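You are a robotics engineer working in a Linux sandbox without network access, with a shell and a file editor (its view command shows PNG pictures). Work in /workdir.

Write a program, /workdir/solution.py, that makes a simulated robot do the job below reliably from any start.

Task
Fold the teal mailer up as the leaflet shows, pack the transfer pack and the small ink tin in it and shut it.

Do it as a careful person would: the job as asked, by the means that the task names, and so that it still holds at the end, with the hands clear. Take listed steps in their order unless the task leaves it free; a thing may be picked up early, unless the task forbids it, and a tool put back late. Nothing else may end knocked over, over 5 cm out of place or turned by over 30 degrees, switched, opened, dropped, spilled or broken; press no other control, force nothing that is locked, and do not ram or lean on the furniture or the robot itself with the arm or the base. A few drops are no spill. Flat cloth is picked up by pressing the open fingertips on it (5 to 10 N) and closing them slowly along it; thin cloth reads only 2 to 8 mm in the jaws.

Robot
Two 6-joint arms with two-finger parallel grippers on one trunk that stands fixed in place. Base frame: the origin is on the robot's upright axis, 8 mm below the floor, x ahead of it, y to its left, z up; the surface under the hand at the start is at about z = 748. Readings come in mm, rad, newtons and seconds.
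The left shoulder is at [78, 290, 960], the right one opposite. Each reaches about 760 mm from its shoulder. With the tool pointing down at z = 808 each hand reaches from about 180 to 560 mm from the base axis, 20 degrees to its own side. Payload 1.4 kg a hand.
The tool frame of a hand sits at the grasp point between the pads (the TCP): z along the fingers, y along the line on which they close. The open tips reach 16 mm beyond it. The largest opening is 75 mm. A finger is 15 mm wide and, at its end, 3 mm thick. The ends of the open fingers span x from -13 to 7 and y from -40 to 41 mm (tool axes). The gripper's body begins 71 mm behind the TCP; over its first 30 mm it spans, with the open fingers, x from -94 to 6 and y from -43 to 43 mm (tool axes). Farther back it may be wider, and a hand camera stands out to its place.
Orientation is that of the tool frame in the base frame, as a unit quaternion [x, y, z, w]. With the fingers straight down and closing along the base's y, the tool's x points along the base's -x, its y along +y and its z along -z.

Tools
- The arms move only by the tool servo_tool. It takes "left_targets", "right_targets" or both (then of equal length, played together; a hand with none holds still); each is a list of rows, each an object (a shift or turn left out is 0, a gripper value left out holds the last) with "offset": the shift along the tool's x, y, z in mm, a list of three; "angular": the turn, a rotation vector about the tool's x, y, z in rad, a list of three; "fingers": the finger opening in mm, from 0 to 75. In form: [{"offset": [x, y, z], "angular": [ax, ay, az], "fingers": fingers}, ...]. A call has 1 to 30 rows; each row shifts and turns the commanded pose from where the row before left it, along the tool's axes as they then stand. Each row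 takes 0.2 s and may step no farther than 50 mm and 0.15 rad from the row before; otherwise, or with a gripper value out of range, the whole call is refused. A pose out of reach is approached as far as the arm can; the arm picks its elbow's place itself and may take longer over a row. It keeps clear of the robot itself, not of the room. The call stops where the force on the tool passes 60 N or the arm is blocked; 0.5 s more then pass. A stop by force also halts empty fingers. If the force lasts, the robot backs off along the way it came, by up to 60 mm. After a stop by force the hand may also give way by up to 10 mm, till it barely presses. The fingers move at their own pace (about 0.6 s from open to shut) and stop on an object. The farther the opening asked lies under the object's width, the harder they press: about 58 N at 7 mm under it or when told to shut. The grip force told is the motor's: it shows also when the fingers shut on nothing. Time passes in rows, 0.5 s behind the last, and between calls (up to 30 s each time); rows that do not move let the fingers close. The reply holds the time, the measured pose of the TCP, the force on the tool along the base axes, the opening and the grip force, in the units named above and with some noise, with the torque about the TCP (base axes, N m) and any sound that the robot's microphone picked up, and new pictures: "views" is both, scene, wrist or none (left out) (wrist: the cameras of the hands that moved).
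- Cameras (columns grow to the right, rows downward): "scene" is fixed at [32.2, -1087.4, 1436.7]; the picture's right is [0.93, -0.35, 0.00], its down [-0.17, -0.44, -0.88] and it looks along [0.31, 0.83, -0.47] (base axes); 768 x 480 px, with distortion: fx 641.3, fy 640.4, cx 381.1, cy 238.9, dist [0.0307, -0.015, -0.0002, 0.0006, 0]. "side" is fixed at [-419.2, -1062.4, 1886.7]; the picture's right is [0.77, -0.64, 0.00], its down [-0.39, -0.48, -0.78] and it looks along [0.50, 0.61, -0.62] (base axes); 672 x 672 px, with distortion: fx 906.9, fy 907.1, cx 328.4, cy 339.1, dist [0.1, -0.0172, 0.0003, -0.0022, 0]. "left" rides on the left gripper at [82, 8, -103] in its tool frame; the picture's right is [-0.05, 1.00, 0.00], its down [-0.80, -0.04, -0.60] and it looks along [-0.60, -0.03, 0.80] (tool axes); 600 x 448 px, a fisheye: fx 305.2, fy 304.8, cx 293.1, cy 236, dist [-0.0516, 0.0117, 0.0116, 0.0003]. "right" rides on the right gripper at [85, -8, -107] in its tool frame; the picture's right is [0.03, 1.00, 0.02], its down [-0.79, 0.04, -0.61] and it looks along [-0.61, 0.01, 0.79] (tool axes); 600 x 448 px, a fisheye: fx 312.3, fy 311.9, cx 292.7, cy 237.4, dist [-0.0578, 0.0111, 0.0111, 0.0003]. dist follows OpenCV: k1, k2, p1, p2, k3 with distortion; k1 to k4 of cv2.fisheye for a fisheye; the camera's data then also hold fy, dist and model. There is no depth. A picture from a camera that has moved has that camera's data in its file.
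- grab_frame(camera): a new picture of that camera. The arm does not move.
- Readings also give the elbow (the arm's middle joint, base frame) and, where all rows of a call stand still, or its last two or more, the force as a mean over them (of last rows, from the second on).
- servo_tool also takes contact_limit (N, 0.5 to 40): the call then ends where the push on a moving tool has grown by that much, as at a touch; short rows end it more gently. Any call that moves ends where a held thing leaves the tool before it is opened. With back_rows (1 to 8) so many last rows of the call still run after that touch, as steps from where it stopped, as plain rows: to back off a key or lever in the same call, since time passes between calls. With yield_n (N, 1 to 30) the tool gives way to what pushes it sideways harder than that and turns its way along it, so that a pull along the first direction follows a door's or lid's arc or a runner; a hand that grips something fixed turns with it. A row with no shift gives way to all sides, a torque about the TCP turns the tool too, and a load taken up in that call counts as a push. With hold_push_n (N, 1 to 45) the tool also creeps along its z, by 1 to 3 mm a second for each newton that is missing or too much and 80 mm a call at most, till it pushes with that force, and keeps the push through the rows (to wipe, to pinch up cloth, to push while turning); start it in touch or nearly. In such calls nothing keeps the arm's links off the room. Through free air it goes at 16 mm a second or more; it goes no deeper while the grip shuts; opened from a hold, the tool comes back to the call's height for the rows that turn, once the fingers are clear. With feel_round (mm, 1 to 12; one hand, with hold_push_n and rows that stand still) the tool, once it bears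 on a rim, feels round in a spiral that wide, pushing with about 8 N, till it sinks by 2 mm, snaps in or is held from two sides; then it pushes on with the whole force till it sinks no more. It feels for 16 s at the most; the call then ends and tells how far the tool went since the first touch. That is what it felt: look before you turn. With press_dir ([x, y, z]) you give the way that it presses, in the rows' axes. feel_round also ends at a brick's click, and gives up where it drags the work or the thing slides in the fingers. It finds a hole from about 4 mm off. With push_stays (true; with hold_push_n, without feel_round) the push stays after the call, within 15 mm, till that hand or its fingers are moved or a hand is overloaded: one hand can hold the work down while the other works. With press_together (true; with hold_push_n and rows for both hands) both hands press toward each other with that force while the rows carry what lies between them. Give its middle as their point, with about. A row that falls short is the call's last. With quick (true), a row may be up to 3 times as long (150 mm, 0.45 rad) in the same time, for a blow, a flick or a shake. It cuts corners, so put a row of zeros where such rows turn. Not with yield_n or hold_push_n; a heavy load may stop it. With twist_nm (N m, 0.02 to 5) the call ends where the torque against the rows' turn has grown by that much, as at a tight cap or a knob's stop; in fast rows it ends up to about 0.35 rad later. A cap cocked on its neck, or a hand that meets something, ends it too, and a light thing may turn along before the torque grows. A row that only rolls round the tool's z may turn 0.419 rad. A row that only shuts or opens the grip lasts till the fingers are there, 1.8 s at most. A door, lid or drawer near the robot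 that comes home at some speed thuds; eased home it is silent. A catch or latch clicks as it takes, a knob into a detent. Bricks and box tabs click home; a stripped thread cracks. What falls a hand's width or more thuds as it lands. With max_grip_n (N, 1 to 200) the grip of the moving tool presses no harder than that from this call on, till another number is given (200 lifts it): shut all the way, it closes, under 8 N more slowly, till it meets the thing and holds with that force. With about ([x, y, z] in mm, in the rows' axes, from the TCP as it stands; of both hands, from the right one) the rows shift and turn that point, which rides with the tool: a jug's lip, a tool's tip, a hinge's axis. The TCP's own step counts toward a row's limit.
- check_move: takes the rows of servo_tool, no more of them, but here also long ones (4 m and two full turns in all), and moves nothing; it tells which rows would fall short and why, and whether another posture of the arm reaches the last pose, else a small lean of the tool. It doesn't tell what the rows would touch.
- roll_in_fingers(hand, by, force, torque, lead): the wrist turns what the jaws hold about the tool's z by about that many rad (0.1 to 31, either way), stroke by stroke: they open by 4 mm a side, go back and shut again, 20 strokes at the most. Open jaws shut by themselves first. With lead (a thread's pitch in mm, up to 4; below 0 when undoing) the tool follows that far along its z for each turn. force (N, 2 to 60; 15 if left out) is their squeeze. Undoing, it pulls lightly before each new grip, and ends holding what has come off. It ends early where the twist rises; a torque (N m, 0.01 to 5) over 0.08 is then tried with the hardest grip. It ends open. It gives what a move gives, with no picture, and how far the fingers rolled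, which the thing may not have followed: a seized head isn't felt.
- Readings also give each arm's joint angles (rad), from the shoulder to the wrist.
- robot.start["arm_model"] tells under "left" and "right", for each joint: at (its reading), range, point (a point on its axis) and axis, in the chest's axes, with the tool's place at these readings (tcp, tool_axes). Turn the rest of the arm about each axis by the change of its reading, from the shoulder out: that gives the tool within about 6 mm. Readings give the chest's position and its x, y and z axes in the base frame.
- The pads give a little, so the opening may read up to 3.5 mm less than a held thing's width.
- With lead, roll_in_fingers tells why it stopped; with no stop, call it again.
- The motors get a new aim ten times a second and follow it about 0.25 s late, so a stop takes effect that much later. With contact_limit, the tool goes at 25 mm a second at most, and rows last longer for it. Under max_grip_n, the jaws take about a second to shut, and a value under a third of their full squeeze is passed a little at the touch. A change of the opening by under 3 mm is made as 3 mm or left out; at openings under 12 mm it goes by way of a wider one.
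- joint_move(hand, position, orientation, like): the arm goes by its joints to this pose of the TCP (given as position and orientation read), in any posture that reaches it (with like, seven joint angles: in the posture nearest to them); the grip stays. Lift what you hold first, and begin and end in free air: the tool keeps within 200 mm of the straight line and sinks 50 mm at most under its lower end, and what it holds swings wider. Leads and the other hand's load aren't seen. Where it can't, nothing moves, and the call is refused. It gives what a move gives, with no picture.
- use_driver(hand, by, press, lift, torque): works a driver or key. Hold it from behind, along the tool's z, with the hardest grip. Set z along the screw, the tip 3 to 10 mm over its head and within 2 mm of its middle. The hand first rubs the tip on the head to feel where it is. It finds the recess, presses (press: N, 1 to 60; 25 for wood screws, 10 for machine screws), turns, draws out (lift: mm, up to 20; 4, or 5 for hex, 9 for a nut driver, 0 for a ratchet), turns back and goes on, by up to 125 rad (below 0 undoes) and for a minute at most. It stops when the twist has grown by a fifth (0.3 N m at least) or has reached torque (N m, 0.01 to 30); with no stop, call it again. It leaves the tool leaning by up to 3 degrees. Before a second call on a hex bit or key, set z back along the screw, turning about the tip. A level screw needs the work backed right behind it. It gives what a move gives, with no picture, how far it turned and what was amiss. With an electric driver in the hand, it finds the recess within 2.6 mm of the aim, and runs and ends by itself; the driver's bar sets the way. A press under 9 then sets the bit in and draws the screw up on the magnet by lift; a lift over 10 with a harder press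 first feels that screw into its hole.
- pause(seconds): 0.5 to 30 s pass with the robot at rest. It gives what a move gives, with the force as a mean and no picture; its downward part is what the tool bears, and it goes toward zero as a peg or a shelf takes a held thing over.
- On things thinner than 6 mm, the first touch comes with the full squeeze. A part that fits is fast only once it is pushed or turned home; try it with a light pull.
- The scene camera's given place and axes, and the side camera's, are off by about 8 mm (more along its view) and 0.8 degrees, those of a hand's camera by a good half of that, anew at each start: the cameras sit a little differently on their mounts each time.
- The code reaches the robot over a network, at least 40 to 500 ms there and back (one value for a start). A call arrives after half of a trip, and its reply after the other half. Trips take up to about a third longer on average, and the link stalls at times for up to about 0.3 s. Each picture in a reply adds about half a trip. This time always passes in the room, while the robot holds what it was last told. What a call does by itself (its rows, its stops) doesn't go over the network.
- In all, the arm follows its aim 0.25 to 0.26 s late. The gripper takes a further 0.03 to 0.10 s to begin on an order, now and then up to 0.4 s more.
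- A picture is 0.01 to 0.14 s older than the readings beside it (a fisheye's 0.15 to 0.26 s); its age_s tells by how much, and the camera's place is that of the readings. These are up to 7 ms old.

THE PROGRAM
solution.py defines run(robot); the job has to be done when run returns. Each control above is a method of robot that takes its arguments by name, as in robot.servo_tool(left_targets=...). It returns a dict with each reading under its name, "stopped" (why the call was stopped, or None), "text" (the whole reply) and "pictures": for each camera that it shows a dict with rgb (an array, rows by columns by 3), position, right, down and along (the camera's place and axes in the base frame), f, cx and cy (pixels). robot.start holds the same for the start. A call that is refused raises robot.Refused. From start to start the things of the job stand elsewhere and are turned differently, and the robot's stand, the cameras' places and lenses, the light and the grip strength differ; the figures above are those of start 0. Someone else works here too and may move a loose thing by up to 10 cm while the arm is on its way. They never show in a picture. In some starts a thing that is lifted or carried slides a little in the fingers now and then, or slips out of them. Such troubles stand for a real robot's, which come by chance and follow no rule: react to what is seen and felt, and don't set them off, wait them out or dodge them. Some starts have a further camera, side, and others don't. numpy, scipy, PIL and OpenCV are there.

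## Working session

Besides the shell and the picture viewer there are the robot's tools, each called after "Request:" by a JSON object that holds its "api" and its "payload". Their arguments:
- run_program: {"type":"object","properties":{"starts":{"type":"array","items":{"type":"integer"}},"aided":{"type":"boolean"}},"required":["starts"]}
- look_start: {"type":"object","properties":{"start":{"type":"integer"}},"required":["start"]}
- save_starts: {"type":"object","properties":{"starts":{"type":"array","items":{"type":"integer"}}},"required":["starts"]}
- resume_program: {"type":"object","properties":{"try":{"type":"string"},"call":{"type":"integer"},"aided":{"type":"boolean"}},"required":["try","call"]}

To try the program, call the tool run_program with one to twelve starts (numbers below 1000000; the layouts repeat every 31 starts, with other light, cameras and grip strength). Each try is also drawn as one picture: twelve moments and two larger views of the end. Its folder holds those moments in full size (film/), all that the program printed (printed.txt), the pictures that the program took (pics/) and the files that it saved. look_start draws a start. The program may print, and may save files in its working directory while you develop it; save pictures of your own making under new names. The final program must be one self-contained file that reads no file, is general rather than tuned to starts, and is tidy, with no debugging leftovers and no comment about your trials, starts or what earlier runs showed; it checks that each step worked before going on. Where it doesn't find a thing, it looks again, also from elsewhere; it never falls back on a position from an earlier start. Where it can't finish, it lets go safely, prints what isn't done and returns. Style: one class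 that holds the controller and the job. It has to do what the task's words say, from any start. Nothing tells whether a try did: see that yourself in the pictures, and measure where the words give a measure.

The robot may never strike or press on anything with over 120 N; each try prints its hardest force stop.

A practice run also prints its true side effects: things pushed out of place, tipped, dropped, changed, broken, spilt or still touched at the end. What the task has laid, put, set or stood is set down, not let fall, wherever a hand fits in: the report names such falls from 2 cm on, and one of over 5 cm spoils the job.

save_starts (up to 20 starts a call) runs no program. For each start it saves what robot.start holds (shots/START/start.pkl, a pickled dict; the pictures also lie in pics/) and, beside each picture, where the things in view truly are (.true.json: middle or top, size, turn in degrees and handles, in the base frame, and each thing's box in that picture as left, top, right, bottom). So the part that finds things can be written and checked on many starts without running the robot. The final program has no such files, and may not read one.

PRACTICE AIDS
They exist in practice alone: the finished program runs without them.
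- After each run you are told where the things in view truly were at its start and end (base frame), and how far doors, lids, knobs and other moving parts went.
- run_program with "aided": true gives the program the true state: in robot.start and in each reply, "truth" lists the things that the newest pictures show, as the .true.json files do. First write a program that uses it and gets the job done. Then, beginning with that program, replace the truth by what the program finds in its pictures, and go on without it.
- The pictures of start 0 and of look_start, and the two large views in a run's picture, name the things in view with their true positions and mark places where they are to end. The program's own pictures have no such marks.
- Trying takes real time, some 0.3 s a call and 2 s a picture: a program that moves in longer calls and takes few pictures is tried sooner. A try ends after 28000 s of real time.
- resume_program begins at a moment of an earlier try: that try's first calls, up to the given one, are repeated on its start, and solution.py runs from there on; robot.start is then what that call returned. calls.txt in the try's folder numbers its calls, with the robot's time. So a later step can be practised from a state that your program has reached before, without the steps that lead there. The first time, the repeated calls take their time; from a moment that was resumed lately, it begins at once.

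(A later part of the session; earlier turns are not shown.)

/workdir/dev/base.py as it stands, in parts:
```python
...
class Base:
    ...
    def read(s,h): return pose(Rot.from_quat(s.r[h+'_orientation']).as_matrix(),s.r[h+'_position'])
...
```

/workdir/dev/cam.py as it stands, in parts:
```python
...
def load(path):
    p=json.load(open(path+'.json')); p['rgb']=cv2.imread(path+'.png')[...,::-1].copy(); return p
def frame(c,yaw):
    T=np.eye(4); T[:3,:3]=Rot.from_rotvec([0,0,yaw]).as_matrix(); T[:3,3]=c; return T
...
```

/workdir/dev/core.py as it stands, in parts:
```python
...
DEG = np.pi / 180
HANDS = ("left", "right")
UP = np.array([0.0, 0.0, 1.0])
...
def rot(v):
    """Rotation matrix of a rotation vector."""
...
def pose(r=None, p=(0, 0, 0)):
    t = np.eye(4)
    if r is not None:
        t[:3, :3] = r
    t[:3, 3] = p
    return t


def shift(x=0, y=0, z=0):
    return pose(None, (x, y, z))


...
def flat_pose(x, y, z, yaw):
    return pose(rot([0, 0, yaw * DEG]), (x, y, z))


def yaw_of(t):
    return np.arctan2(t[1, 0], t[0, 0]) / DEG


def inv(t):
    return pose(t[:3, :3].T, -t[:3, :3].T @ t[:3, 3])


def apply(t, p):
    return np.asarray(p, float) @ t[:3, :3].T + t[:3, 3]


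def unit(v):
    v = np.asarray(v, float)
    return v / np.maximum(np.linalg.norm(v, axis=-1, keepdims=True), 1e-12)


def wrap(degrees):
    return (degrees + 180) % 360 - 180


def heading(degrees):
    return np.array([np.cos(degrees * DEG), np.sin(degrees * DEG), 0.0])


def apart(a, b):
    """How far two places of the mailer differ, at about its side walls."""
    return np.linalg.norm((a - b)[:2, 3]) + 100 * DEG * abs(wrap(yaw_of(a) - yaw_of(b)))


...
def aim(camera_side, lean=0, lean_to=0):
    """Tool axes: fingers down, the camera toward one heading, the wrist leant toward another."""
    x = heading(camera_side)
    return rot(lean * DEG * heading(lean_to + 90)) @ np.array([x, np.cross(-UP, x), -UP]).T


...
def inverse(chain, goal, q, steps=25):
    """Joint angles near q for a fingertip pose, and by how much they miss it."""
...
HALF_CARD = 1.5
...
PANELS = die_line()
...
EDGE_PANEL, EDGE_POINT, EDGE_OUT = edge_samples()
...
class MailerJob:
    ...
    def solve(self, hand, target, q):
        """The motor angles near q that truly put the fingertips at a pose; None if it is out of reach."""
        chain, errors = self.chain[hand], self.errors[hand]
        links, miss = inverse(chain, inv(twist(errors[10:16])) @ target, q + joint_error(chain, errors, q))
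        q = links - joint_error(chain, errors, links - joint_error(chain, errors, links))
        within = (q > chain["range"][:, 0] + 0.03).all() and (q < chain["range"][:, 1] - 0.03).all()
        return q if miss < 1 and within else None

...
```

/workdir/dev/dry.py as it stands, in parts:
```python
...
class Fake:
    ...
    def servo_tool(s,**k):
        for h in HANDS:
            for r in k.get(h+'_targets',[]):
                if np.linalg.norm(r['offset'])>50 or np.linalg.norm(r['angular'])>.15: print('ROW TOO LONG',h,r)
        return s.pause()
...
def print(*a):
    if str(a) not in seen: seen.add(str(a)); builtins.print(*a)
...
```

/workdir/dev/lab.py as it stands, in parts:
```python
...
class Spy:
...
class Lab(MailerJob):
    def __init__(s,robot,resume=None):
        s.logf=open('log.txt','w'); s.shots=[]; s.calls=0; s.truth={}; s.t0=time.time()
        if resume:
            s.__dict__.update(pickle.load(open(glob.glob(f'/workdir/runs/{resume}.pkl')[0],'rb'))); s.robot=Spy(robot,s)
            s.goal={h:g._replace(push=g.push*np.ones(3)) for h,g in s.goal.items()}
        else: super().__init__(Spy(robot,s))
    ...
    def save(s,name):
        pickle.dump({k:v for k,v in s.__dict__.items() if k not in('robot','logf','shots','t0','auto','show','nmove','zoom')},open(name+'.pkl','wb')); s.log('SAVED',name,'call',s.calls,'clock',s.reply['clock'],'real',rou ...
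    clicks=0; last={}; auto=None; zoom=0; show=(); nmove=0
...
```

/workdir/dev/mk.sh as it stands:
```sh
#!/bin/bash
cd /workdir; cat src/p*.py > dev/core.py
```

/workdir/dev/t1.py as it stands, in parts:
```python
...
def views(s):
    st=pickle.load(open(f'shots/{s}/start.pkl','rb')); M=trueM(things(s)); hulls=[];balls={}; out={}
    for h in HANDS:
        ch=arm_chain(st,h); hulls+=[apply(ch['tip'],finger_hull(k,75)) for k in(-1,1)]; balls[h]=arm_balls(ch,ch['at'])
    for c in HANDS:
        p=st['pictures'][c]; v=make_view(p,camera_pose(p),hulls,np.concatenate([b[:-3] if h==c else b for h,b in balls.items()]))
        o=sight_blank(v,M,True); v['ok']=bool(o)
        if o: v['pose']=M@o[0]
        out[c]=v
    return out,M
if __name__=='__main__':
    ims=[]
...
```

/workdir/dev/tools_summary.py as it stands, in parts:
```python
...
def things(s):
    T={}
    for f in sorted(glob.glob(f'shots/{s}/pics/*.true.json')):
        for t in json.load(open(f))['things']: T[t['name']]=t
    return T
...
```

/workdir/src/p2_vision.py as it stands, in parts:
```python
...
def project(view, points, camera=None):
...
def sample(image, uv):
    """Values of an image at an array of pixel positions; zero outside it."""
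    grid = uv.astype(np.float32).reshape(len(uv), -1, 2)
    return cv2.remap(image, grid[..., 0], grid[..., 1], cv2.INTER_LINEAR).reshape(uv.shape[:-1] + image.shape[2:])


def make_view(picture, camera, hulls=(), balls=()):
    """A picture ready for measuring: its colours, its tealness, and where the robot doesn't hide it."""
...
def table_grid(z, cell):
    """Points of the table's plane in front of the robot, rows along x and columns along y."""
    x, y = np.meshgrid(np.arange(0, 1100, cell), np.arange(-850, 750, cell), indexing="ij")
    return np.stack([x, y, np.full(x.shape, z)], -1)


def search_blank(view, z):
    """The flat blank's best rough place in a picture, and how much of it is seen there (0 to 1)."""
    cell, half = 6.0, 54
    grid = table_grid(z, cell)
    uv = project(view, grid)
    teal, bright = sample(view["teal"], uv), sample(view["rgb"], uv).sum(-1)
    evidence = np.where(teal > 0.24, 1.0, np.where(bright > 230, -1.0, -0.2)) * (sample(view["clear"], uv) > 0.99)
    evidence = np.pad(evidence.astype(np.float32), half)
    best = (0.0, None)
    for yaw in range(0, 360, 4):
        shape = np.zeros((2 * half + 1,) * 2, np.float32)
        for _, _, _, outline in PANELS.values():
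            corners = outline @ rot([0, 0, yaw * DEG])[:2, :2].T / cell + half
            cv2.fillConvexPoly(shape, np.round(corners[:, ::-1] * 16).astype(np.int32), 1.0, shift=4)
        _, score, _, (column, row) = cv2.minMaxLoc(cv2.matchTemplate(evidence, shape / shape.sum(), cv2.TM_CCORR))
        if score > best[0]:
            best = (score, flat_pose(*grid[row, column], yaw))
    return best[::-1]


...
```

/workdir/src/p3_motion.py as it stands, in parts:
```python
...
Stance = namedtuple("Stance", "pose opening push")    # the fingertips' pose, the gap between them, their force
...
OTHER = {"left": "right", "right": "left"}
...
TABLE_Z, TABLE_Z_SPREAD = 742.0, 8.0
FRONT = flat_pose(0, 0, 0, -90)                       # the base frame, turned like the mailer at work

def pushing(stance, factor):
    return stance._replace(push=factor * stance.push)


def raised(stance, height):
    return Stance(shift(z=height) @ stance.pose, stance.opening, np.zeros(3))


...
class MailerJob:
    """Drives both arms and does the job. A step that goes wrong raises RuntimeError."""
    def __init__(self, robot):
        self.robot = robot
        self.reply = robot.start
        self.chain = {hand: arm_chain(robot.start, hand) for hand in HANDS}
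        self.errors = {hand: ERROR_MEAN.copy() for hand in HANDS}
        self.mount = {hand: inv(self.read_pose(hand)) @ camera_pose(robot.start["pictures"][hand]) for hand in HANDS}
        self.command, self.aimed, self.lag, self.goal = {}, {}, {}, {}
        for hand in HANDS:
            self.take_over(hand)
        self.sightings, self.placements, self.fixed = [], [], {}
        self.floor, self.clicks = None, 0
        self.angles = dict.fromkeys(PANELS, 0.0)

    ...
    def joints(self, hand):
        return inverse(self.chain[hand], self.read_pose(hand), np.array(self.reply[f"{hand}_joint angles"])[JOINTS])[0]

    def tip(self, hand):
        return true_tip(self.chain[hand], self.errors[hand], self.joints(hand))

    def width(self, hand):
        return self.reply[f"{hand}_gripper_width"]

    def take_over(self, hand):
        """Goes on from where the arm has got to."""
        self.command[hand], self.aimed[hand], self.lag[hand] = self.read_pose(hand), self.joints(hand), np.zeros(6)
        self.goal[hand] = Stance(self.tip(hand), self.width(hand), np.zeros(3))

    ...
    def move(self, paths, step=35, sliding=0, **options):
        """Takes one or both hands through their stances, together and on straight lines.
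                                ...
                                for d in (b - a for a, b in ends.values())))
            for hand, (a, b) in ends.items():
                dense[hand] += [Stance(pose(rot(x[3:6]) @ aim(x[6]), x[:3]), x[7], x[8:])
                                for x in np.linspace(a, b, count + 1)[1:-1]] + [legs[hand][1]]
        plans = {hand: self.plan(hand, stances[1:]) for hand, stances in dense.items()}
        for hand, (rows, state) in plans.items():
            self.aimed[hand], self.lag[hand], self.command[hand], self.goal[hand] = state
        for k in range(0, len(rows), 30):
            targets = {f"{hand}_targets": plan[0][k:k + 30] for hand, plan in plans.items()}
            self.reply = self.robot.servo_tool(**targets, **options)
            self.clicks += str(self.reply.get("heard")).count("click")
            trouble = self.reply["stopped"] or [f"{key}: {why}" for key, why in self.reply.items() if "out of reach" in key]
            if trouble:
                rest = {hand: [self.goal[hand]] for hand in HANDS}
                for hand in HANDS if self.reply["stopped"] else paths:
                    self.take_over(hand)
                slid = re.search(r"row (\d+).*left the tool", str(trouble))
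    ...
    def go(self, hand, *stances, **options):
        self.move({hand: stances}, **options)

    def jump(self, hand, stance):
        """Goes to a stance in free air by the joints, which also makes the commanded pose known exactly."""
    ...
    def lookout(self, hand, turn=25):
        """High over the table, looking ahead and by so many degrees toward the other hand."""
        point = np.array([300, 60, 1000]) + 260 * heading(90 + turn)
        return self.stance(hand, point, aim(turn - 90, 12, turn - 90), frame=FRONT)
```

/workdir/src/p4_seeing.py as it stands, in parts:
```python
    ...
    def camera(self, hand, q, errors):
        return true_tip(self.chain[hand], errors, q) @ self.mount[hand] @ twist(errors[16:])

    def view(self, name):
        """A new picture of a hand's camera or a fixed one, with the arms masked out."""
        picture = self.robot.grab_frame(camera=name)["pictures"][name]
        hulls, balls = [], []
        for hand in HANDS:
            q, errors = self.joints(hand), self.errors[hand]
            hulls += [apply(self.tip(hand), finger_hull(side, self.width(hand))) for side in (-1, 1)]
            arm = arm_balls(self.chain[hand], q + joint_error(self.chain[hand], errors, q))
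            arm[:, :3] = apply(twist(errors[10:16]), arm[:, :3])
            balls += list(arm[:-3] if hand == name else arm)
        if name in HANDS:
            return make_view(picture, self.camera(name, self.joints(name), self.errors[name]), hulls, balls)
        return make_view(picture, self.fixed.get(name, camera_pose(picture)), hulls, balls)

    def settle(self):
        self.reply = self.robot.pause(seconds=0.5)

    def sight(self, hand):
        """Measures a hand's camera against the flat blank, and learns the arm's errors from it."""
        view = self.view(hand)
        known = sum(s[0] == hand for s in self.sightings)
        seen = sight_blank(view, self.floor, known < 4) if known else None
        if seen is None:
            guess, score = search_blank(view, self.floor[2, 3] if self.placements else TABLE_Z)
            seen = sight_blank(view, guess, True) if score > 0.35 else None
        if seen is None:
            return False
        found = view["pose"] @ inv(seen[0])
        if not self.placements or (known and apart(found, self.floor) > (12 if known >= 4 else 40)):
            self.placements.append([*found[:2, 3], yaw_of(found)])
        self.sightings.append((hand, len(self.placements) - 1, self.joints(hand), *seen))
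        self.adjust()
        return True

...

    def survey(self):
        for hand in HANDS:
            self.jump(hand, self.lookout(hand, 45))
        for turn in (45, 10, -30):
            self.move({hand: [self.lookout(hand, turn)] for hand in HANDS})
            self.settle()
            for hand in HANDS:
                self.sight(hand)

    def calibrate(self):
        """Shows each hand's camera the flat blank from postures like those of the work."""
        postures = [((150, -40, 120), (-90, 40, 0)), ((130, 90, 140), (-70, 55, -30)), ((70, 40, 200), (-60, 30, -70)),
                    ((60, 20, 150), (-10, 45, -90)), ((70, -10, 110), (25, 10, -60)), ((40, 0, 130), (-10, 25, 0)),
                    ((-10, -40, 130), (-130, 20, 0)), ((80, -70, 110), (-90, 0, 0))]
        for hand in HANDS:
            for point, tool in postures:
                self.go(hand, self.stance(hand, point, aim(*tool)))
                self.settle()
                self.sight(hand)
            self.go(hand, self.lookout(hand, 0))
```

View /workdir/v/m.png

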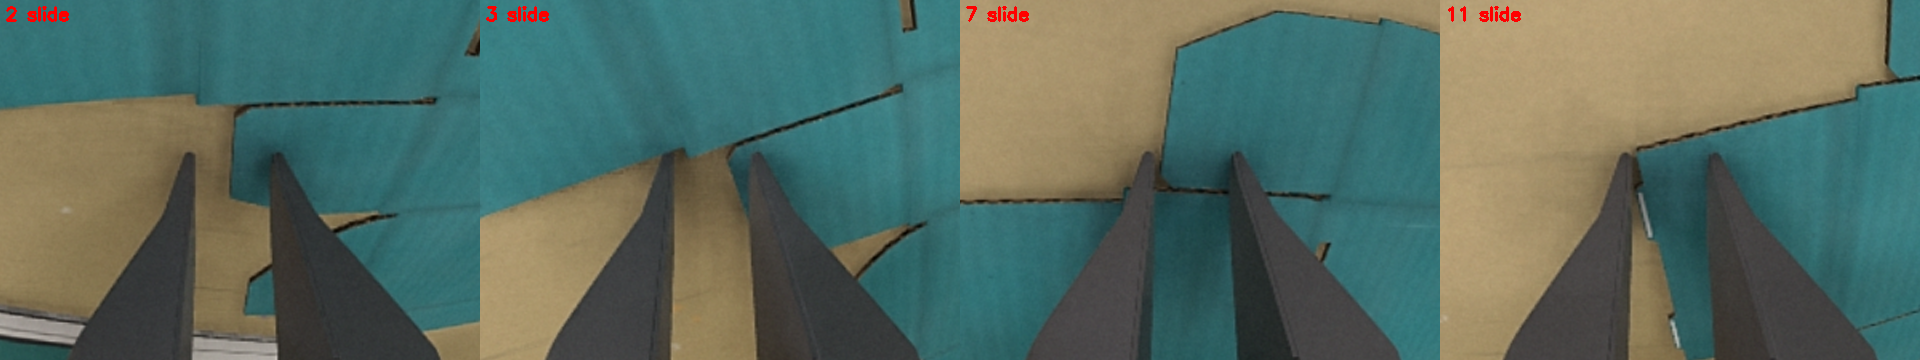

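```bash
cd /workdir
cat >> src/p2_vision.py <<'E'


# ------------------------------------------------------------------ the table and the things on it

Thing = namedtuple("Thing", "centre yaw length width")
PACK, TIN = "transfer pack", "small ink tin"
THING_HEIGHT = 18.0
THING_SIZES = {PACK: ((84, 124), (43, 69), (0.85, 1.01)), TIN: ((41, 68), (40, 65), (0.68, 0.89))}  # length, width, fill
CELL = 6.0


def on_plane(view, uv, z):
    """Where the rays through a fisheye's pixels meet a level plane."""
    xy = (uv - (view["cx"], view["cy"])) / (view["f"], view["fy"])
    angles = np.linspace(0, 1.4, 100)
    angle = np.interp(np.linalg.norm(xy, axis=1), angles * np.polyval([*view["dist"][::-1], 1], angles ** 2), angles)
    rays = np.c_[unit(xy) * np.sin(angle)[:, None], np.cos(angle)] @ view["pose"][:3, :3].T
    return view["pose"][:3, 3] + rays * (z - view["pose"][2, 3]) / np.minimum(rays[:, 2:], -0.05)


def off_table_colour(view, z):
    """How each pixel's two hues and its brightness differ from the bare table's; the table stays within 1."""
    def terms(uv):
        u, v = np.moveaxis((uv - (view["cx"], view["cy"])) / view["f"], -1, 0)
        return np.stack([np.full(u.shape, 5.0), u, v, u * u, u * v, v * v], -1)

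    red, green, blue = np.moveaxis(np.log(view["rgb"] + 8), -1, 0)
    colour = np.dstack([(red - green) / 0.06, (green - blue) / 0.09, green / 1.2])
    grid = table_grid(z, 10.0).reshape(-1, 3)
    grid = grid[(np.abs(grid[:, 0] - 480) < 220) & (np.abs(grid[:, 1]) < 650) & (unit(view["pose"][:3, 3] - grid)[:, 2] > 0.4)]
    uv = project(view, grid)
    uv = uv[(sample(view["clear"], uv) > 0.99) & (sample(view["teal"], uv) < 0.1)]
    if len(uv) < 30:
        return np.zeros(colour.shape)
    seen, a, shading = sample(colour, uv), terms(uv), np.zeros((6, 3))
    few = seen[::1 + len(seen) // 300]
    usual = few[(np.linalg.norm(few[:, None] - few, axis=2) < 0.5).sum(1).argmax()]
    for _ in range(4):
        near = np.linalg.norm(seen - usual - a @ shading, axis=1) < 0.8
        shading = np.linalg.solve(a[near].T @ a[near] + 2 * np.eye(6), a[near].T @ (seen[near] - usual))
    return colour - usual - terms(np.dstack(np.indices(red.shape)[::-1])) @ shading


def disc(size):
    return cv2.getStructuringElement(cv2.MORPH_ELLIPSE, (size, size))


def things_in(view, z):
    """The pack and the tin, where they show whole in a hand's picture, lying at a height."""
    odd = (np.linalg.norm(off_table_colour(view, z), axis=2) > 1.05) & (view["teal"] < 0.17)
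    odd = cv2.morphologyEx(odd.astype(np.uint8), cv2.MORPH_OPEN, disc(3))
    contours = cv2.findContours(cv2.morphologyEx(odd, cv2.MORPH_CLOSE, disc(5)), cv2.RETR_LIST, cv2.CHAIN_APPROX_NONE)[0]
    for contour in contours:
        if cv2.contourArea(on_plane(view, contour[:, 0], z)[:, :2].astype(np.float32)) < 14000:
            cv2.drawContours(odd, [contour], 0, 1, -1)
    count, labels, stats, _ = cv2.connectedComponentsWithStats(cv2.morphologyEx(odd, cv2.MORPH_OPEN, disc(9)))
    found = {}
    for label in np.flatnonzero((stats[:, 4] > 250) & (stats[:, 4] < 45000)):
        uv = cv2.findContours((labels == label).astype(np.uint8), cv2.RETR_EXTERNAL, cv2.CHAIN_APPROX_NONE)[0][0][:, 0]
        foot, top = (cv2.convexHull(on_plane(view, uv, z + h)[:, :2].astype(np.float32)) for h in (2, THING_HEIGHT))
        area, outline = cv2.intersectConvexConvex(foot, top)
        if area < 900 or sample(view["clear"], uv).mean() < 0.9:
            continue
        centre, sides, yaw = cv2.minAreaRect(outline)
        for name, limits in THING_SIZES.items():
            if all(low < x < high for x, (low, high) in zip((max(sides), min(sides), area / np.prod(sides)), limits)):
                found.setdefault(name, []).append(Thing(np.r_[centre, z], yaw + 90 * (sides[1] > sides[0]), max(sides), min(sides)))
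    return found


def draw_blank(floors):
    """The cells of the table's grid that the flat blank covers at any of some places."""
    grid = table_grid(0, CELL)
    cells = np.zeros(grid.shape[:2], np.uint8)
    for floor in floors:
        for _, _, _, outline in PANELS.values():
            corners = (outline @ floor[:2, :2].T + floor[:2, 3] - grid[0, 0, :2]) / CELL
            cv2.fillConvexPoly(cells, np.round(corners[:, ::-1] * 16).astype(np.int32), 1, shift=4)
    return cells > 0


def distance_from(cells):
    """Each cell's distance from a region of the grid; below zero inside it."""
    outside, inside = (cv2.distanceTransform(c.astype(np.uint8), cv2.DIST_L2, cv2.DIST_MASK_PRECISE) for c in (~cells, cells))
    return np.float32(CELL) * np.where(cells, 0.5 - inside, outside - 0.5)


def look_up(chart, points):
    cells = (np.asarray(points)[..., 1::-1] - GRID_CORNER[::-1]) / CELL
    return sample(chart, cells.reshape(-1, *cells.shape[-2:])).reshape(cells.shape[:-1])


def chart_table(views, floor, things):
    """Two charts of the table: how far each cell is from its edge, and from whatever else stands on it."""
    grid = table_grid(floor[2, 3] - HALF_CARD, CELL)
    votes = np.zeros(grid.shape[:2])
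    for view in views:
        uv, steep = project(view, grid), unit(view["pose"][:3, 3] - grid)[..., 2]
        bare = sample(np.linalg.norm(off_table_colour(view, grid[0, 0, 2]), axis=2).astype(np.float32), uv) < 1.05
        votes += np.where(bare, 1.0, -0.7) * (sample(view["clear"], uv) > 0.99) * steep ** 2
    bare = cv2.morphologyEx((votes > 0).astype(np.uint8), cv2.MORPH_CLOSE, disc(5))
    loose = distance_from(draw_blank([floor])) < 14
    for thing in things:
        loose |= np.linalg.norm(grid - thing.centre, axis=2) < thing.length / 2 + 35
    labels = cv2.connectedComponents(cv2.morphologyEx(bare | loose, cv2.MORPH_OPEN, disc(9)))[1]
    free = labels == np.median(labels[loose])
    top = cv2.fillConvexPoly(np.zeros_like(bare), cv2.convexHull(cv2.findNonZero(bare * (free & ~loose))), 1) > 0
    behind_edge = distance_from(~np.maximum.accumulate(top, axis=0)) > 70
    return distance_from(~top), distance_from(behind_edge & ~free)
E
python3 - <<'E'
p='/workdir/src/p2_vision.py'; t=open(p).read()
t=t.replace('''    x, y = np.meshgrid(np.arange(0, 1100, cell), np.arange(-850, 750, cell), indexing="ij")
    return np.stack([x, y, np.full(x.shape, z)], -1)''','''    x, y = np.meshgrid(np.arange(0, 1100, cell), np.arange(0, 1600, cell), indexing="ij")
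    return np.stack([x + GRID_CORNER[0], y + GRID_CORNER[1], np.full(x.shape, z)], -1)''')
t=t.replace('''pictures

def camera_pose''','''pictures

GRID_CORNER, CELL = np.array([0.0, -850.0]), 6.0      # the grid in which the table is charted


def camera_pose''').replace('''fill
CELL = 6.0
''','''fill
''').replace('''    cell, half = 6.0, 54
    grid = table_grid(z, cell)''','''    grid, half = table_grid(z, CELL), 54''').replace('.T / cell + half','.T / CELL + half')
open(p,'w').write(t)
E
cat > dev/t2.py <<'E'
from t1 import *
import time
np.set_printoptions(precision=0,suppress=True); ims=[]; D={}
for s in range(31):
    V,M=views(s); T=things(s); out=[]; th=[]
    for c,v in V.items():
        for n,L in things_in(v,M[2,3]-1.5).items():
            for t in L:
                out.append(f"{c[0]}{'' if v['ok'] else '?'} {n[-4:]} {(t.centre-T[n]['centre'])[:2]} L{t.length-T[n]['size'][0]:.0f} W{t.width-T[n]['size'][1]:.0f}"+(f" y{(t.yaw-T[n]['yaw']+90)%180-90:.0f}" if n==PACK else ''))
    print(s,*out,sep=' | ')
E
dev/mk.sh; time python3 dev/t2.py | tr -d . | sed -E 's/\[ +/[/g; s/ +/ /g'
```

```text
0 | r tin [-0 -2] L-6 W-8
1 | l pack [-2 0] L2 W4 y-0 | r tin [1 -3] L-2 W-4 | r pack [-2 2] L6 W8 y-1
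2 | l pack [-1 1] L4 W4 y0 | l tin [5 -12] L-11 W-16
3 | r tin [1 -5] L-8 W-11 | r pack [1 4] L6 W6 y0
4 | l pack [1 2] L2 W0 y-1 | l tin [4 -4] L6 W-9 | r tin [1 0] L-2 W-5
5 | l pack [0 2] L4 W6 y2 | r tin [-0 -3] L-2 W-5
6
7
8 | l pack [-0 1] L3 W3 y-0 | r tin [3 -1] L-3 W-9 | r pack [0 1] L4 W7 y-0
9 | r tin [-1 -2] L-3 W-7 | r pack [-4 -1] L-5 W3 y-1
10 | l pack [-3 -2] L-2 W2 y0 | r tin [2 1] L-2 W-9
11 | l pack [-0 1] L2 W2 y-0 | r tin [1 1] L-6 W-9
12 | l pack [-0 -2] L4 W6 y0 | r tin [1 -0] L-5 W-5
13 | l pack [-1 2] L2 W1 y0
14 | r tin [-0 -2] L-7 W-11
15 | l pack [-0 1] L4 W4 y0
16
17 | l pack [0 1] L4 W5 y1 | l tin [0 -3] L0 W-4 | r tin [-0 -1] L-1 W-2
18
19 | l pack [-1 1] L6 W5 y1 | l tin [3 -5] L-3 W-6
20 | r tin [0 -1] L-3 W-5
21 | l pack [2 1] L2 W4 y-0 | r tin [1 -5] L-6 W-9
22 | l pack [-0 1] L3 W1 y0 | r tin [-2 -0] L-5 W-8
23 | r tin [4 -5] L-6 W-10
24
25 | l pack [-0 2] L3 W2 y-1 | r pack [-4 1] L-2 W4 y-1
26
27 | r tin [-1 -0] L-6 W-6 | r pack [0 2] L15 W7 y-0
28 | l pack [1 1] L6 W6 y-0 | r tin [2 -2] L-2 W-4
29 | l pack [-2 -1] L-1 W1 y1 | r tin [1 -2] L-6 W-7 | r pack [-0 1] L6 W3 y-1
30
real	0m9.360s
user	0m9.127s
sys	0m0.404s
```

```bash
cd /workdir && cat > src/p2b_strokes.py <<'E'


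# ------------------------------------------------------------------ sliding the flat blank

MIDDLE = shift(y=55)                                  # of the smallest circle round the blank
RIM = EDGE_POINT[np.linalg.norm(EDGE_POINT - MIDDLE[:3, 3], axis=1) > 190][::4]
# The blank's inside corners: where a fingertip sits, the heading of the way out, the spread of pushes that it takes.
NOOKS = np.array([(s * x, y, 0, 90 - s * (90 - out), spread) for s in (1, -1)
                  for x, y, out, spread in ((114, 128, 20, 53), (163, 67, 45, 33), (163, -67, -45, 33), (95, 244, 36, 24))])
FACING = np.array([[(a - b)[:3] @ heading(a[3]) > np.linalg.norm((a - b)[:3]) * np.cos(a[4] * DEG) for b in NOOKS] for a in NOOKS])
CAGES = np.argwhere(FACING & FACING.T)                # two fingertips in such a pair of nooks carry the blank along


def plan_strokes(floor, target, shoulders, ground, room):
    """Strokes that slide the blank to a place, or as near as can be: for each, the hands' nooks and the places on its way."""
    def carried(points, states):
        turn = np.exp(1j * DEG * states[..., 2:])
        xy = states[..., :1] + 1j * states[..., 1:2] + turn * ((points - MIDDLE[:3, 3]) @ (1, 1j, 0))
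        return np.stack([xy.real, xy.imag], -1)

    start = np.r_[(floor @ MIDDLE)[:2, 3], yaw_of(target) + wrap(yaw_of(floor) - yaw_of(target))]
    goal = np.r_[(target @ MIDDLE)[:2, 3], yaw_of(target)]
    least = min(8, *(look_up(room, apply(place, RIM)).min() - 4 for place in (floor, target)))
    beam = best = [(np.inf, start, 0, [])]
    for _ in range(5):
        options = []
        for _, state, effort, strokes in beam:
            ends = [np.r_[state[:2] + share * (goal - state)[:2] + (aside, 0), state[2] + turn * np.clip((goal - state)[2], -66, 66)]
                    for share in (0, 0.5, 1) for aside in (-70, -35, 0, 35) for turn in np.linspace(0, 1, 6)]
            ways = np.linspace(state, ends, 7, axis=1)
            tips = carried(NOOKS[:, :3], ways)
            margin = (tips[:, :, CAGES[:, 0], 1] - tips[:, :, CAGES[:, 1], 1]).min(1) - 170
            for shoulder, nooks in zip(shoulders, CAGES.T):
                reach = np.linalg.norm(tips - shoulder[:2], axis=3)
                farthest = np.where(np.gradient(reach, axis=1) > 1, 480, 570)    # a leaning fingertip jams when pushed outward
                spare = np.min([farthest - reach, reach - 220, tips[..., 0] - 230, look_up(ground, tips) - 30, look_up(room, tips) - 45], 0)
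                margin = np.minimum(margin, spare.min(1)[:, nooks])
            fits = (look_up(room, carried(RIM, ways)).min((1, 2)) > least) & (look_up(ground, ways).min(1) > 50)
            for way, spare in zip(ways[fits], margin[fits]):
                if spare.max() > 0:
                    left, more = np.linalg.norm((way[-1] - goal) * (1, 1, 4)), effort + 0.2 * max(0, 30 - spare.max())
                    options.append((left, way[-1], more, strokes + [(CAGES[spare.argmax()], way)]))
        options = {tuple(o[1] // (15, 15, 4)): o for o in sorted(options, key=lambda o: -o[0] - o[2])}
        beam = sorted(options.values(), key=lambda o: o[0] + o[2])[:25]
        if beam and beam[0][0] < best[0][0] - 8:
            best = beam
        if best[0][0] < 8:
            break
    return [(NOOKS[cage], [flat_pose(x, y, floor[2, 3], yaw) @ inv(MIDDLE) for x, y, yaw in way]) for cage, way in best[0][3]]
E
cat > src/p5_placing.py <<'E'

    # ---------------------------------------------------------- the pack and the tin

    def table(self):
        return self.floor[2, 3] - HALF_CARD

    def homeward(self, hand, point):
        """The heading from a point to a hand's shoulder, and how far that is."""
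        x, y, _ = self.chain[hand]["point"][0] - point
        return np.arctan2(y, x) / DEG, np.hypot(x, y)

    def reaches(self, hand, *stances):
        home = self.homeward(hand, stances[0].pose[:3, 3])[0]
        easy = pose(aim(home, 15, home), self.chain[hand]["point"][0] * (1, 1, 0) - 400 * heading(home) + 850 * UP)
        q = inverse(self.chain[hand], easy, self.aimed[hand], 60)[0]
        return all(self.solve(hand, shift(*(-8 * heading(home))) @ stance.pose, q) is not None for stance in stances)

    def spot(self, views):
        """Notes where the pack and the tin lie, by the pictures that agree and see them from nearest."""
        seen = {}
        for view in views:
            for name, things in things_in(view, self.table()).items():
                seen.setdefault(name, []).extend((t, np.linalg.norm(t.centre - view["pose"][:3, 3]) ** -3) for t in things
                                                 if min(self.homeward(hand, t.centre)[1] for hand in HANDS) < 700)
        for name, things in seen.items():
            if things:
                self.things[name] = max(things, key=lambda a: a[1] + sum(w for t, w in things if np.linalg.norm(t.centre - a[0].centre) < 30))[0]

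    def grasp(self, hand, name, most_lean):
        """Open fingers on the table, astride a thing, as upright as the arm's reach allows."""
        thing = self.things[name]
        home = self.homeward(hand, thing.centre)[0]
        sides = sorted((thing.yaw, thing.yaw + 180), key=lambda side: abs(wrap(side - home))) if name == PACK else [home]
        leans = [(lean, tilt) for lean in (0, 9, 18, 26, 34, -10, -20) for tilt in (0, 4, -4, 8, -8, 12, -12) if lean <= most_lean]
        for lean, tilt in sorted(leans, key=lambda x: abs(x[0] - 4) + 4 * abs(x[1])):
            for side in sides:
                stance = Stance(pose(aim(side) @ rot([tilt * DEG, -lean * DEG, 0]), thing.centre), 75, -UP)
                stance = stance._replace(pose=shift(z=40 * abs(tilt) * DEG) @ stance.pose)
                if self.reaches(hand, stance, raised(stance, 60)):
                    return stance
        raise RuntimeError(f"the {name} is out of reach")

    def pick(self, name, most_lean=35):
        """Takes a thing off the table. Returns the hand, and its pose in the thing's frame."""
        for _ in range(5):
            if name not in self.things:
                self.search(name)
            expected = self.things[name]
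            hand = min(HANDS, key=lambda h: self.homeward(h, expected.centre)[1])
            stance = self.grasp(hand, name, most_lean)
            self.travel(hand, raised(stance, 60))
            self.settle()
            del self.things[name]
            self.spot([self.view(hand)])
            if name in self.things and np.linalg.norm(self.things[name].centre - expected.centre) < 20:
                break
        else:
            raise RuntimeError(f"the {name} wasn't found under the hand")
        thing, stance = self.things.pop(name), self.grasp(hand, name, most_lean)
        self.go(hand, raised(stance, 30))
        self.go(hand, pushing(stance, 0), pushing(stance, 2.5), pushing(stance, 2.5), step=10)
        height = (self.tip(hand) - stance.pose)[2, 3]
        if height > 11:
            raise RuntimeError(f"a finger came down on the {name}")
        stance = raised(stance, height + 3)
        self.go(hand, stance, stance)
        self.shut_on(hand, THING_GRIP)
        side = yaw_of(stance.pose)
        held = inv(flat_pose(*thing.centre, side)) @ self.tip(hand)
        held[1, 3], held[2, 3] = 0, held[2, 3] - height
        self.go(hand, raised(self.goal[hand], 22), step=15)
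        self.check_held(hand, name)
        return hand, held, thing

    def shut_on(self, hand, force):
        self.reply = self.robot.servo_tool(**{f"{hand}_targets": [{"fingers": 0}] + [{}] * 3}, max_grip_n=force)
        self.goal[hand] = self.goal[hand]._replace(opening=0)

    def check_held(self, hand, name):
        if not 40 < self.width(hand) < 68:
            raise RuntimeError(f"the {name} isn't in the fingers")

    def set_down(self, hand, *stances):
        """Lowers what a hand holds till it bears on what is under it, and lets go."""
        last = stances[-1]._replace(push=-2 * UP)
        self.go(hand, *stances, last, last, step=12)
        free = Stance(pose(last.pose[:3, :3], (*last.pose[:2, 3], self.tip(hand)[2, 3] + 1)), self.width(hand) + 9, np.zeros(3))
        self.goal[hand] = last._replace(opening=self.width(hand))
        self.go(hand, free, free, free, raised(free, 25), raised(free, 85), step=20, max_grip_n=200)

    def set_aside(self, name, clear):
        """Moves a thing to the nearest spot of the table that a chart gives as clear."""
        thing, grid = self.things[name], table_grid(self.table(), CELL)
        hand = min(HANDS, key=lambda h: self.homeward(h, thing.centre)[1])
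        reach = np.linalg.norm((grid - self.chain[hand]["point"][0])[..., :2], axis=2)
        spare = np.min([clear - 12, self.ground - 15, self.room - 20], 0) - thing.length / 2
        cost = np.linalg.norm(grid - thing.centre, axis=2) + 4 * np.maximum(np.abs(reach - 340) - 100, 0) - 20 * np.minimum(spare, 0)
        spot = grid.reshape(-1, 3)[(cost + 1e4 * (grid[..., 0] < 250)).argmin()]
        hand, held, thing = self.pick(name)
        side = self.homeward(hand, spot)[0]
        down = Stance(flat_pose(*spot, side) @ held, 0, np.zeros(3))
        self.go(hand, raised(down, 20), step=22)
        self.set_down(hand, down)
        self.things[name] = thing._replace(centre=spot, yaw=side)

    # ---------------------------------------------------------- placing the mailer

    def work_place(self):
        """The place nearest to the handiest one where the blank has room and its floor lies on the table."""
        def cost(place):
            crowded = max(0, 10 - look_up(self.room, apply(place, RIM)).min())
            over = max(0, 12 - look_up(self.ground, apply(place, np.c_[PANELS["floor"][3], np.zeros(4)])).min())
            return np.linalg.norm(place[:2, 3] - (WORK_X, 0)) + 3 * abs(yaw_of(place) + 90) + 3 * crowded + 1.5 * over

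        return min((flat_pose(WORK_X + x, y, self.floor[2, 3], yaw) for x in range(-18, 25, 6) for y in range(-30, 31, 15)
                    for yaw in (-96, -93, -90, -87, -84)), key=cost)

    def slide(self, nooks, places):
        """Slides the blank through some places with both hands' fingertips on the table, in two of its nooks."""
        def at(hand, place, out=0, push=(0, 0, 0)):
            nook = nooks[HANDS.index(hand)]
            point = apply(place, nook[:3] + out * heading(nook[3]) - HALF_CARD * UP)
            home, reach = self.homeward(hand, point)
            return Stance(pose(aim(home, np.interp(reach, (380, 465, 490, 570), (-10, 0, 8, 30)), home), point), 0, np.array(push))

        def along(hand):
            tips = np.array([[at(h, place).pose[:3, 3] for place in places] for h in (hand, OTHER[hand])])
            pushes = 2.4 * unit(np.gradient(tips[0], axis=0)) + 0.8 * unit(tips[1] - tips[0]) - 2 * UP
            return [at(hand, place, 0, push) for place, push in zip(places, pushes)]

        self.move({hand: [raised(at(hand, places[0], 16), 65)] for hand in HANDS})
        self.settle()
        for hand in HANDS:
            self.sight(hand)
        if apart(self.floor, places[0]) > 25:
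            return
        first, last = self.floor, places[-1]
        inward = {hand: -2 * UP - 3 * first[:3, :3] @ heading(nook[3]) for hand, nook in zip(HANDS, nooks)}
        self.move({hand: [raised(at(hand, first, 16), 15)] for hand in HANDS})
        self.move({hand: [at(hand, first, 12), at(hand, first, 12, -2 * UP), at(hand, first, 0, inward[hand]), *along(hand),
                          along(hand)[-1], at(hand, last), raised(at(hand, last, 5), 25)] for hand in HANDS}, 14)
        self.floor = last

    def place_blank(self):
        """Turns the blank's front to the robot, with the pack and the tin out of its way."""
        target = self.work_place()
        for _ in range(12):
            there = np.linalg.norm((self.floor - target)[:2, 3]) < 14 and abs(wrap(yaw_of(self.floor) - yaw_of(target))) < 4
            shoulders = [self.chain[hand]["point"][0] for hand in HANDS]
            strokes = [] if there else plan_strokes(self.floor, target, shoulders, self.ground, self.room)
            swept = draw_blank([self.floor] + [place for _, places in strokes for place in places])
            clear = np.minimum(distance_from(swept) - 25, distance_from(draw_blank([target])) - 50)
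            in_way = [name for name, t in self.things.items() if look_up(clear, [t.centre])[0] < t.length / 2]
            if not in_way and not strokes:
                break
            try:
                if in_way:
                    self.set_aside(in_way[0], clear)
                else:
                    self.slide(*strokes[0])
            except self.failures as trouble:
                self.recover(trouble)
            self.find_blank()
        if apart(self.floor, target) > 45:
            raise RuntimeError("the blank couldn't be brought within reach of both hands")
E
python3 - <<'E'
p='/workdir/src/p3_motion.py'; t=open(p).read()
t=t.replace('''        self.sightings, self.placements, self.fixed = [], [], {}
        self.floor, self.clicks = None, 0
''','''        self.failures = (RuntimeError, robot.Refused)
        self.sightings, self.placements, self.things = [], [], {}
        self.floor = self.ground = self.room = None
        self.clicks = 0
''').replace('''FRONT = flat_pose''','''WORK_X = 390.0                                        # how far ahead of the robot the mailer is handiest
THING_GRIP = 14.0
FRONT = flat_pose''')
t+='''
    def travel(self, hand, stance):
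        """Goes to a stance by a way that stays high till the hand is nearly there."""
        high = raised(stance, max(0, (self.goal[hand].pose - stance.pose)[2, 3]))
        home, reach = self.homeward(hand, stance.pose[:3, 3])
        if np.linalg.norm((self.goal[hand].pose - stance.pose)[:2, 3]) < 110:
            return self.go(hand, stance)
        return self.go(hand, high._replace(pose=pose(aim(home, 20, home), high.pose[:3, 3] + max(0, reach - 450) * heading(home))), stance)

    def recover(self, trouble):
        """After a step has gone wrong: eases off, lets go, and lifts both hands clear."""
        print(f"Trying again: {trouble}.")
        for hand in HANDS:
            self.take_over(hand)
        for hand in HANDS:
            self.go(hand, self.goal[hand]._replace(opening=min(75, self.width(hand) + 12)), max_grip_n=200)
            self.go(hand, raised(self.goal[hand], 60))
            self.jump(hand, self.lookout(hand, 10))
'''
open(p,'w').write(t)
p='/workdir/src/p4_seeing.py'; t=open(p).read()
t=t.replace('''"""A new picture of a hand's camera or a fixed one, with the arms masked out."""''','''"""A new picture of a hand's camera, with the arms masked out."""''')
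t=t.replace('''        if name in HANDS:
            return make_view(picture, self.camera(name, self.joints(name), self.errors[name]), hulls, balls)
        return make_view(picture, self.fixed.get(name, camera_pose(picture)), hulls, balls)
''','''        view = make_view(picture, self.camera(name, self.joints(name), self.errors[name]), hulls, balls)
        return {**view, "hand": name, "joints": self.joints(name)}
''')
t=t.replace('''    def sight(self, hand):''','''    def sight(self, hand, moved=False):''').replace('''        view = self.view(hand)
        known''','''        view = self.view(hand)
        self.views.append(view)
        known''').replace("known < 4) if known","known < 4 or moved) if known").replace("if not self.placements or (known and","if not self.placements or moved or (known and")
t=t.replace('''    def survey(self):
        for hand in HANDS:
            self.jump(hand, self.lookout(hand, 45))
        for turn in (45, 10, -30):
            self.move({hand: [self.lookout(hand, turn)] for hand in HANDS})
            self.settle()
            for hand in HANDS:
                self.sight(hand)
''','''    def survey(self):
        """Looks over the table: finds the blank, the pack and the tin, the table's edge and what else stands there."""
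        for hand in HANDS:
            self.jump(hand, self.lookout(hand, 45))
        for turn in (45, 10, -35, 58, 28):
            if turn in (45, 10, -35) or min(sum(s[0] == hand for s in self.sightings) for hand in HANDS) < 2:
                self.move({hand: [self.lookout(hand, turn)] for hand in HANDS})
                self.settle()
                for hand in HANDS:
                    self.sight(hand)
        if not self.sightings:
            raise RuntimeError("the flat mailer wasn't found")
        views = [{**view, "pose": self.camera(view["hand"], view["joints"], self.errors[view["hand"]])} for view in self.views]
        self.spot(views)
        self.ground, self.room = chart_table(views, self.floor, self.things.values())

    def find_blank(self):
        """Measures the blank again after it may have moved."""
        for turn in (40, 10, 58):
            self.move({hand: [self.lookout(hand, turn)] for hand in HANDS})
            self.settle()
            first = self.sight("left", True)
            if self.sight("right", not first) or first:
                return self.spot(self.views[-2:])
        raise RuntimeError("the flat mailer was lost from sight")

    def search(self, name):
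        for turn in (10, -35, 45, -65):
            self.move({hand: [self.lookout(hand, turn)] for hand in HANDS})
            self.settle()
            self.spot([self.view(hand) for hand in HANDS])
            if name in self.things:
                return
        raise RuntimeError(f"the {name} wasn't found")
''')
open(p,'w').write(t)
p='/workdir/src/p3_motion.py'; t=open(p).read()
t=t.replace("self.sightings, self.placements, self.things = [], [], {}","self.views, self.sightings, self.placements, self.things = [], [], [], {}")
open(p,'w').write(t)
p='/workdir/dev/lab.py'; t=open(p).read()
t=t.replace("'nmove','zoom')","'nmove','zoom','views','failures')").replace("s.robot=Spy(robot,s)\n","s.robot=Spy(robot,s); s.views=[]; s.failures=(RuntimeError,robot.Refused); s.things=getattr(s,'things',{})\n")
open(p,'w').write(t)
E
mv src/p2_vision.py src/p2a_vision.py
cat > dev/t3.py <<'E'
from t1 import *
import time
np.set_printoptions(precision=0,suppress=True); ims=[]; D={}
for s in range(31):
    V,M=views(s); T=things(s)
    class R: Refused=ValueError; start=pickle.load(open(f'shots/{s}/start.pkl','rb'))
    j=MailerJob(R); j.floor=M; j.things={n:Thing(np.r_[T[n]['centre'][:2],M[2,3]],T[n]['yaw'],*T[n]['size'][:2]) for n in(PACK,TIN)}
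    j.ground,j.room=chart_table(V.values(),M,j.things.values()); t=j.work_place(); t0=time.time()
    st=plan_strokes(M,t,[j.chain[h]['point'][0] for h in HANDS],j.ground,j.room); D[s]=(M,t,st,j.ground,j.room,j.things)
    print(s,t[:2,3],round(yaw_of(t)),len(st),'left',round(apart(st[-1][1][-1],t)) if st else None,f'{time.time()-t0:.1f}s',end=' ; ')
    im=np.dstack([(j.ground>0)*120,draw_blank([M])*130,(j.room<0)*200]).astype(np.uint8); im[draw_blank([t])]+=50
    im=cv2.resize(im,None,fx=1.2,fy=1.2)
    for nk,pl in st:
        for k in(0,1): P=((np.array([apply(p,nk[k][:3]) for p in pl])[:,1::-1]-GRID_CORNER[::-1])/5).astype(np.int32); cv2.polylines(im,[P],0,(255,255*k,255),1); cv2.circle(im,tuple(P[0].tolist()),2,(255,255,255),-1)
    im=im[::-1,::-1][20:,20:-20].copy(); cv2.putText(im,str(s),(5,20),0,.7,(255,255,255),2); ims.append(im)
ims+=[ims[0]*0]*5
cv2.imwrite('v/a.png',np.vstack([np.hstack(ims[i:i+6]) for i in range(0,36,6)]))
E
dev/mk.sh; python3 dev/t3.py
```

```text
0 [390.   0.] -90 1 left 261 0.2s ; 1 [378.   0.] -90 2 left 0 0.0s ; 2 [384.   0.] -90 1 left 0 0.0s ; 3 [390.   0.] -90 1 left 274 0.1s ; 4 [390.   0.] -90 1 left 0 0.0s ; 5 [372.   0.] -90 2 left 0 0.1s ; 6 [372.  30.] -84 1 left 0 0.0s ; 7 [390.   0.] -90 0 left None 0.0s ; 8 [390.   0.] -90 1 left 0 0.0s ; 9 [372.   0.] -90 3 left 0 0.1s ; 10 [390.   0.] -96 1 left 268 0.1s ; 11 [372.  30.] -84 0 left None 0.0s ; 12 [372.   0.] -90 2 left 0 0.1s ; 13 [378. -30.] -96 2 left 0 0.1s ; 14 [372.   0.] -90 2 left 0 0.1s ; 15 [372. -30.] -93 4 left 0 0.2s ; 16 [390.   0.] -90 0 left None 0.0s ; 17 [390.   0.] -90 1 left 0 0.0s ; 18 [372.   0.] -90 2 left 0 0.1s ; 19 [372.  30.] -84 3 left 0 0.1s ; 20 [390.   0.] -93 1 left 271 0.2s ; 21 [384. -15.] -93 1 left 0 0.0s ; 22 [390.   0.] -87 3 left 0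 0.1s ; 23 [378. -30.] -96 0 left None 0.0s ; 24 [390.   0.] -90 2 left 0 0.1s ; 25 [372.   0.] -90 2 left 0 0.1s ; 26 [372.   0.] -90 1 left 0 0.0s ; 27 [390.  15.] -84 1 left 324 0.0s ; 28 [390.   0.] -90 1 left 0 0.0s ; 29 [372. -15.] -90 1 left 0 0.0s ; 30 [372.  30.] -84 1 left 0 0.0s ; 
```

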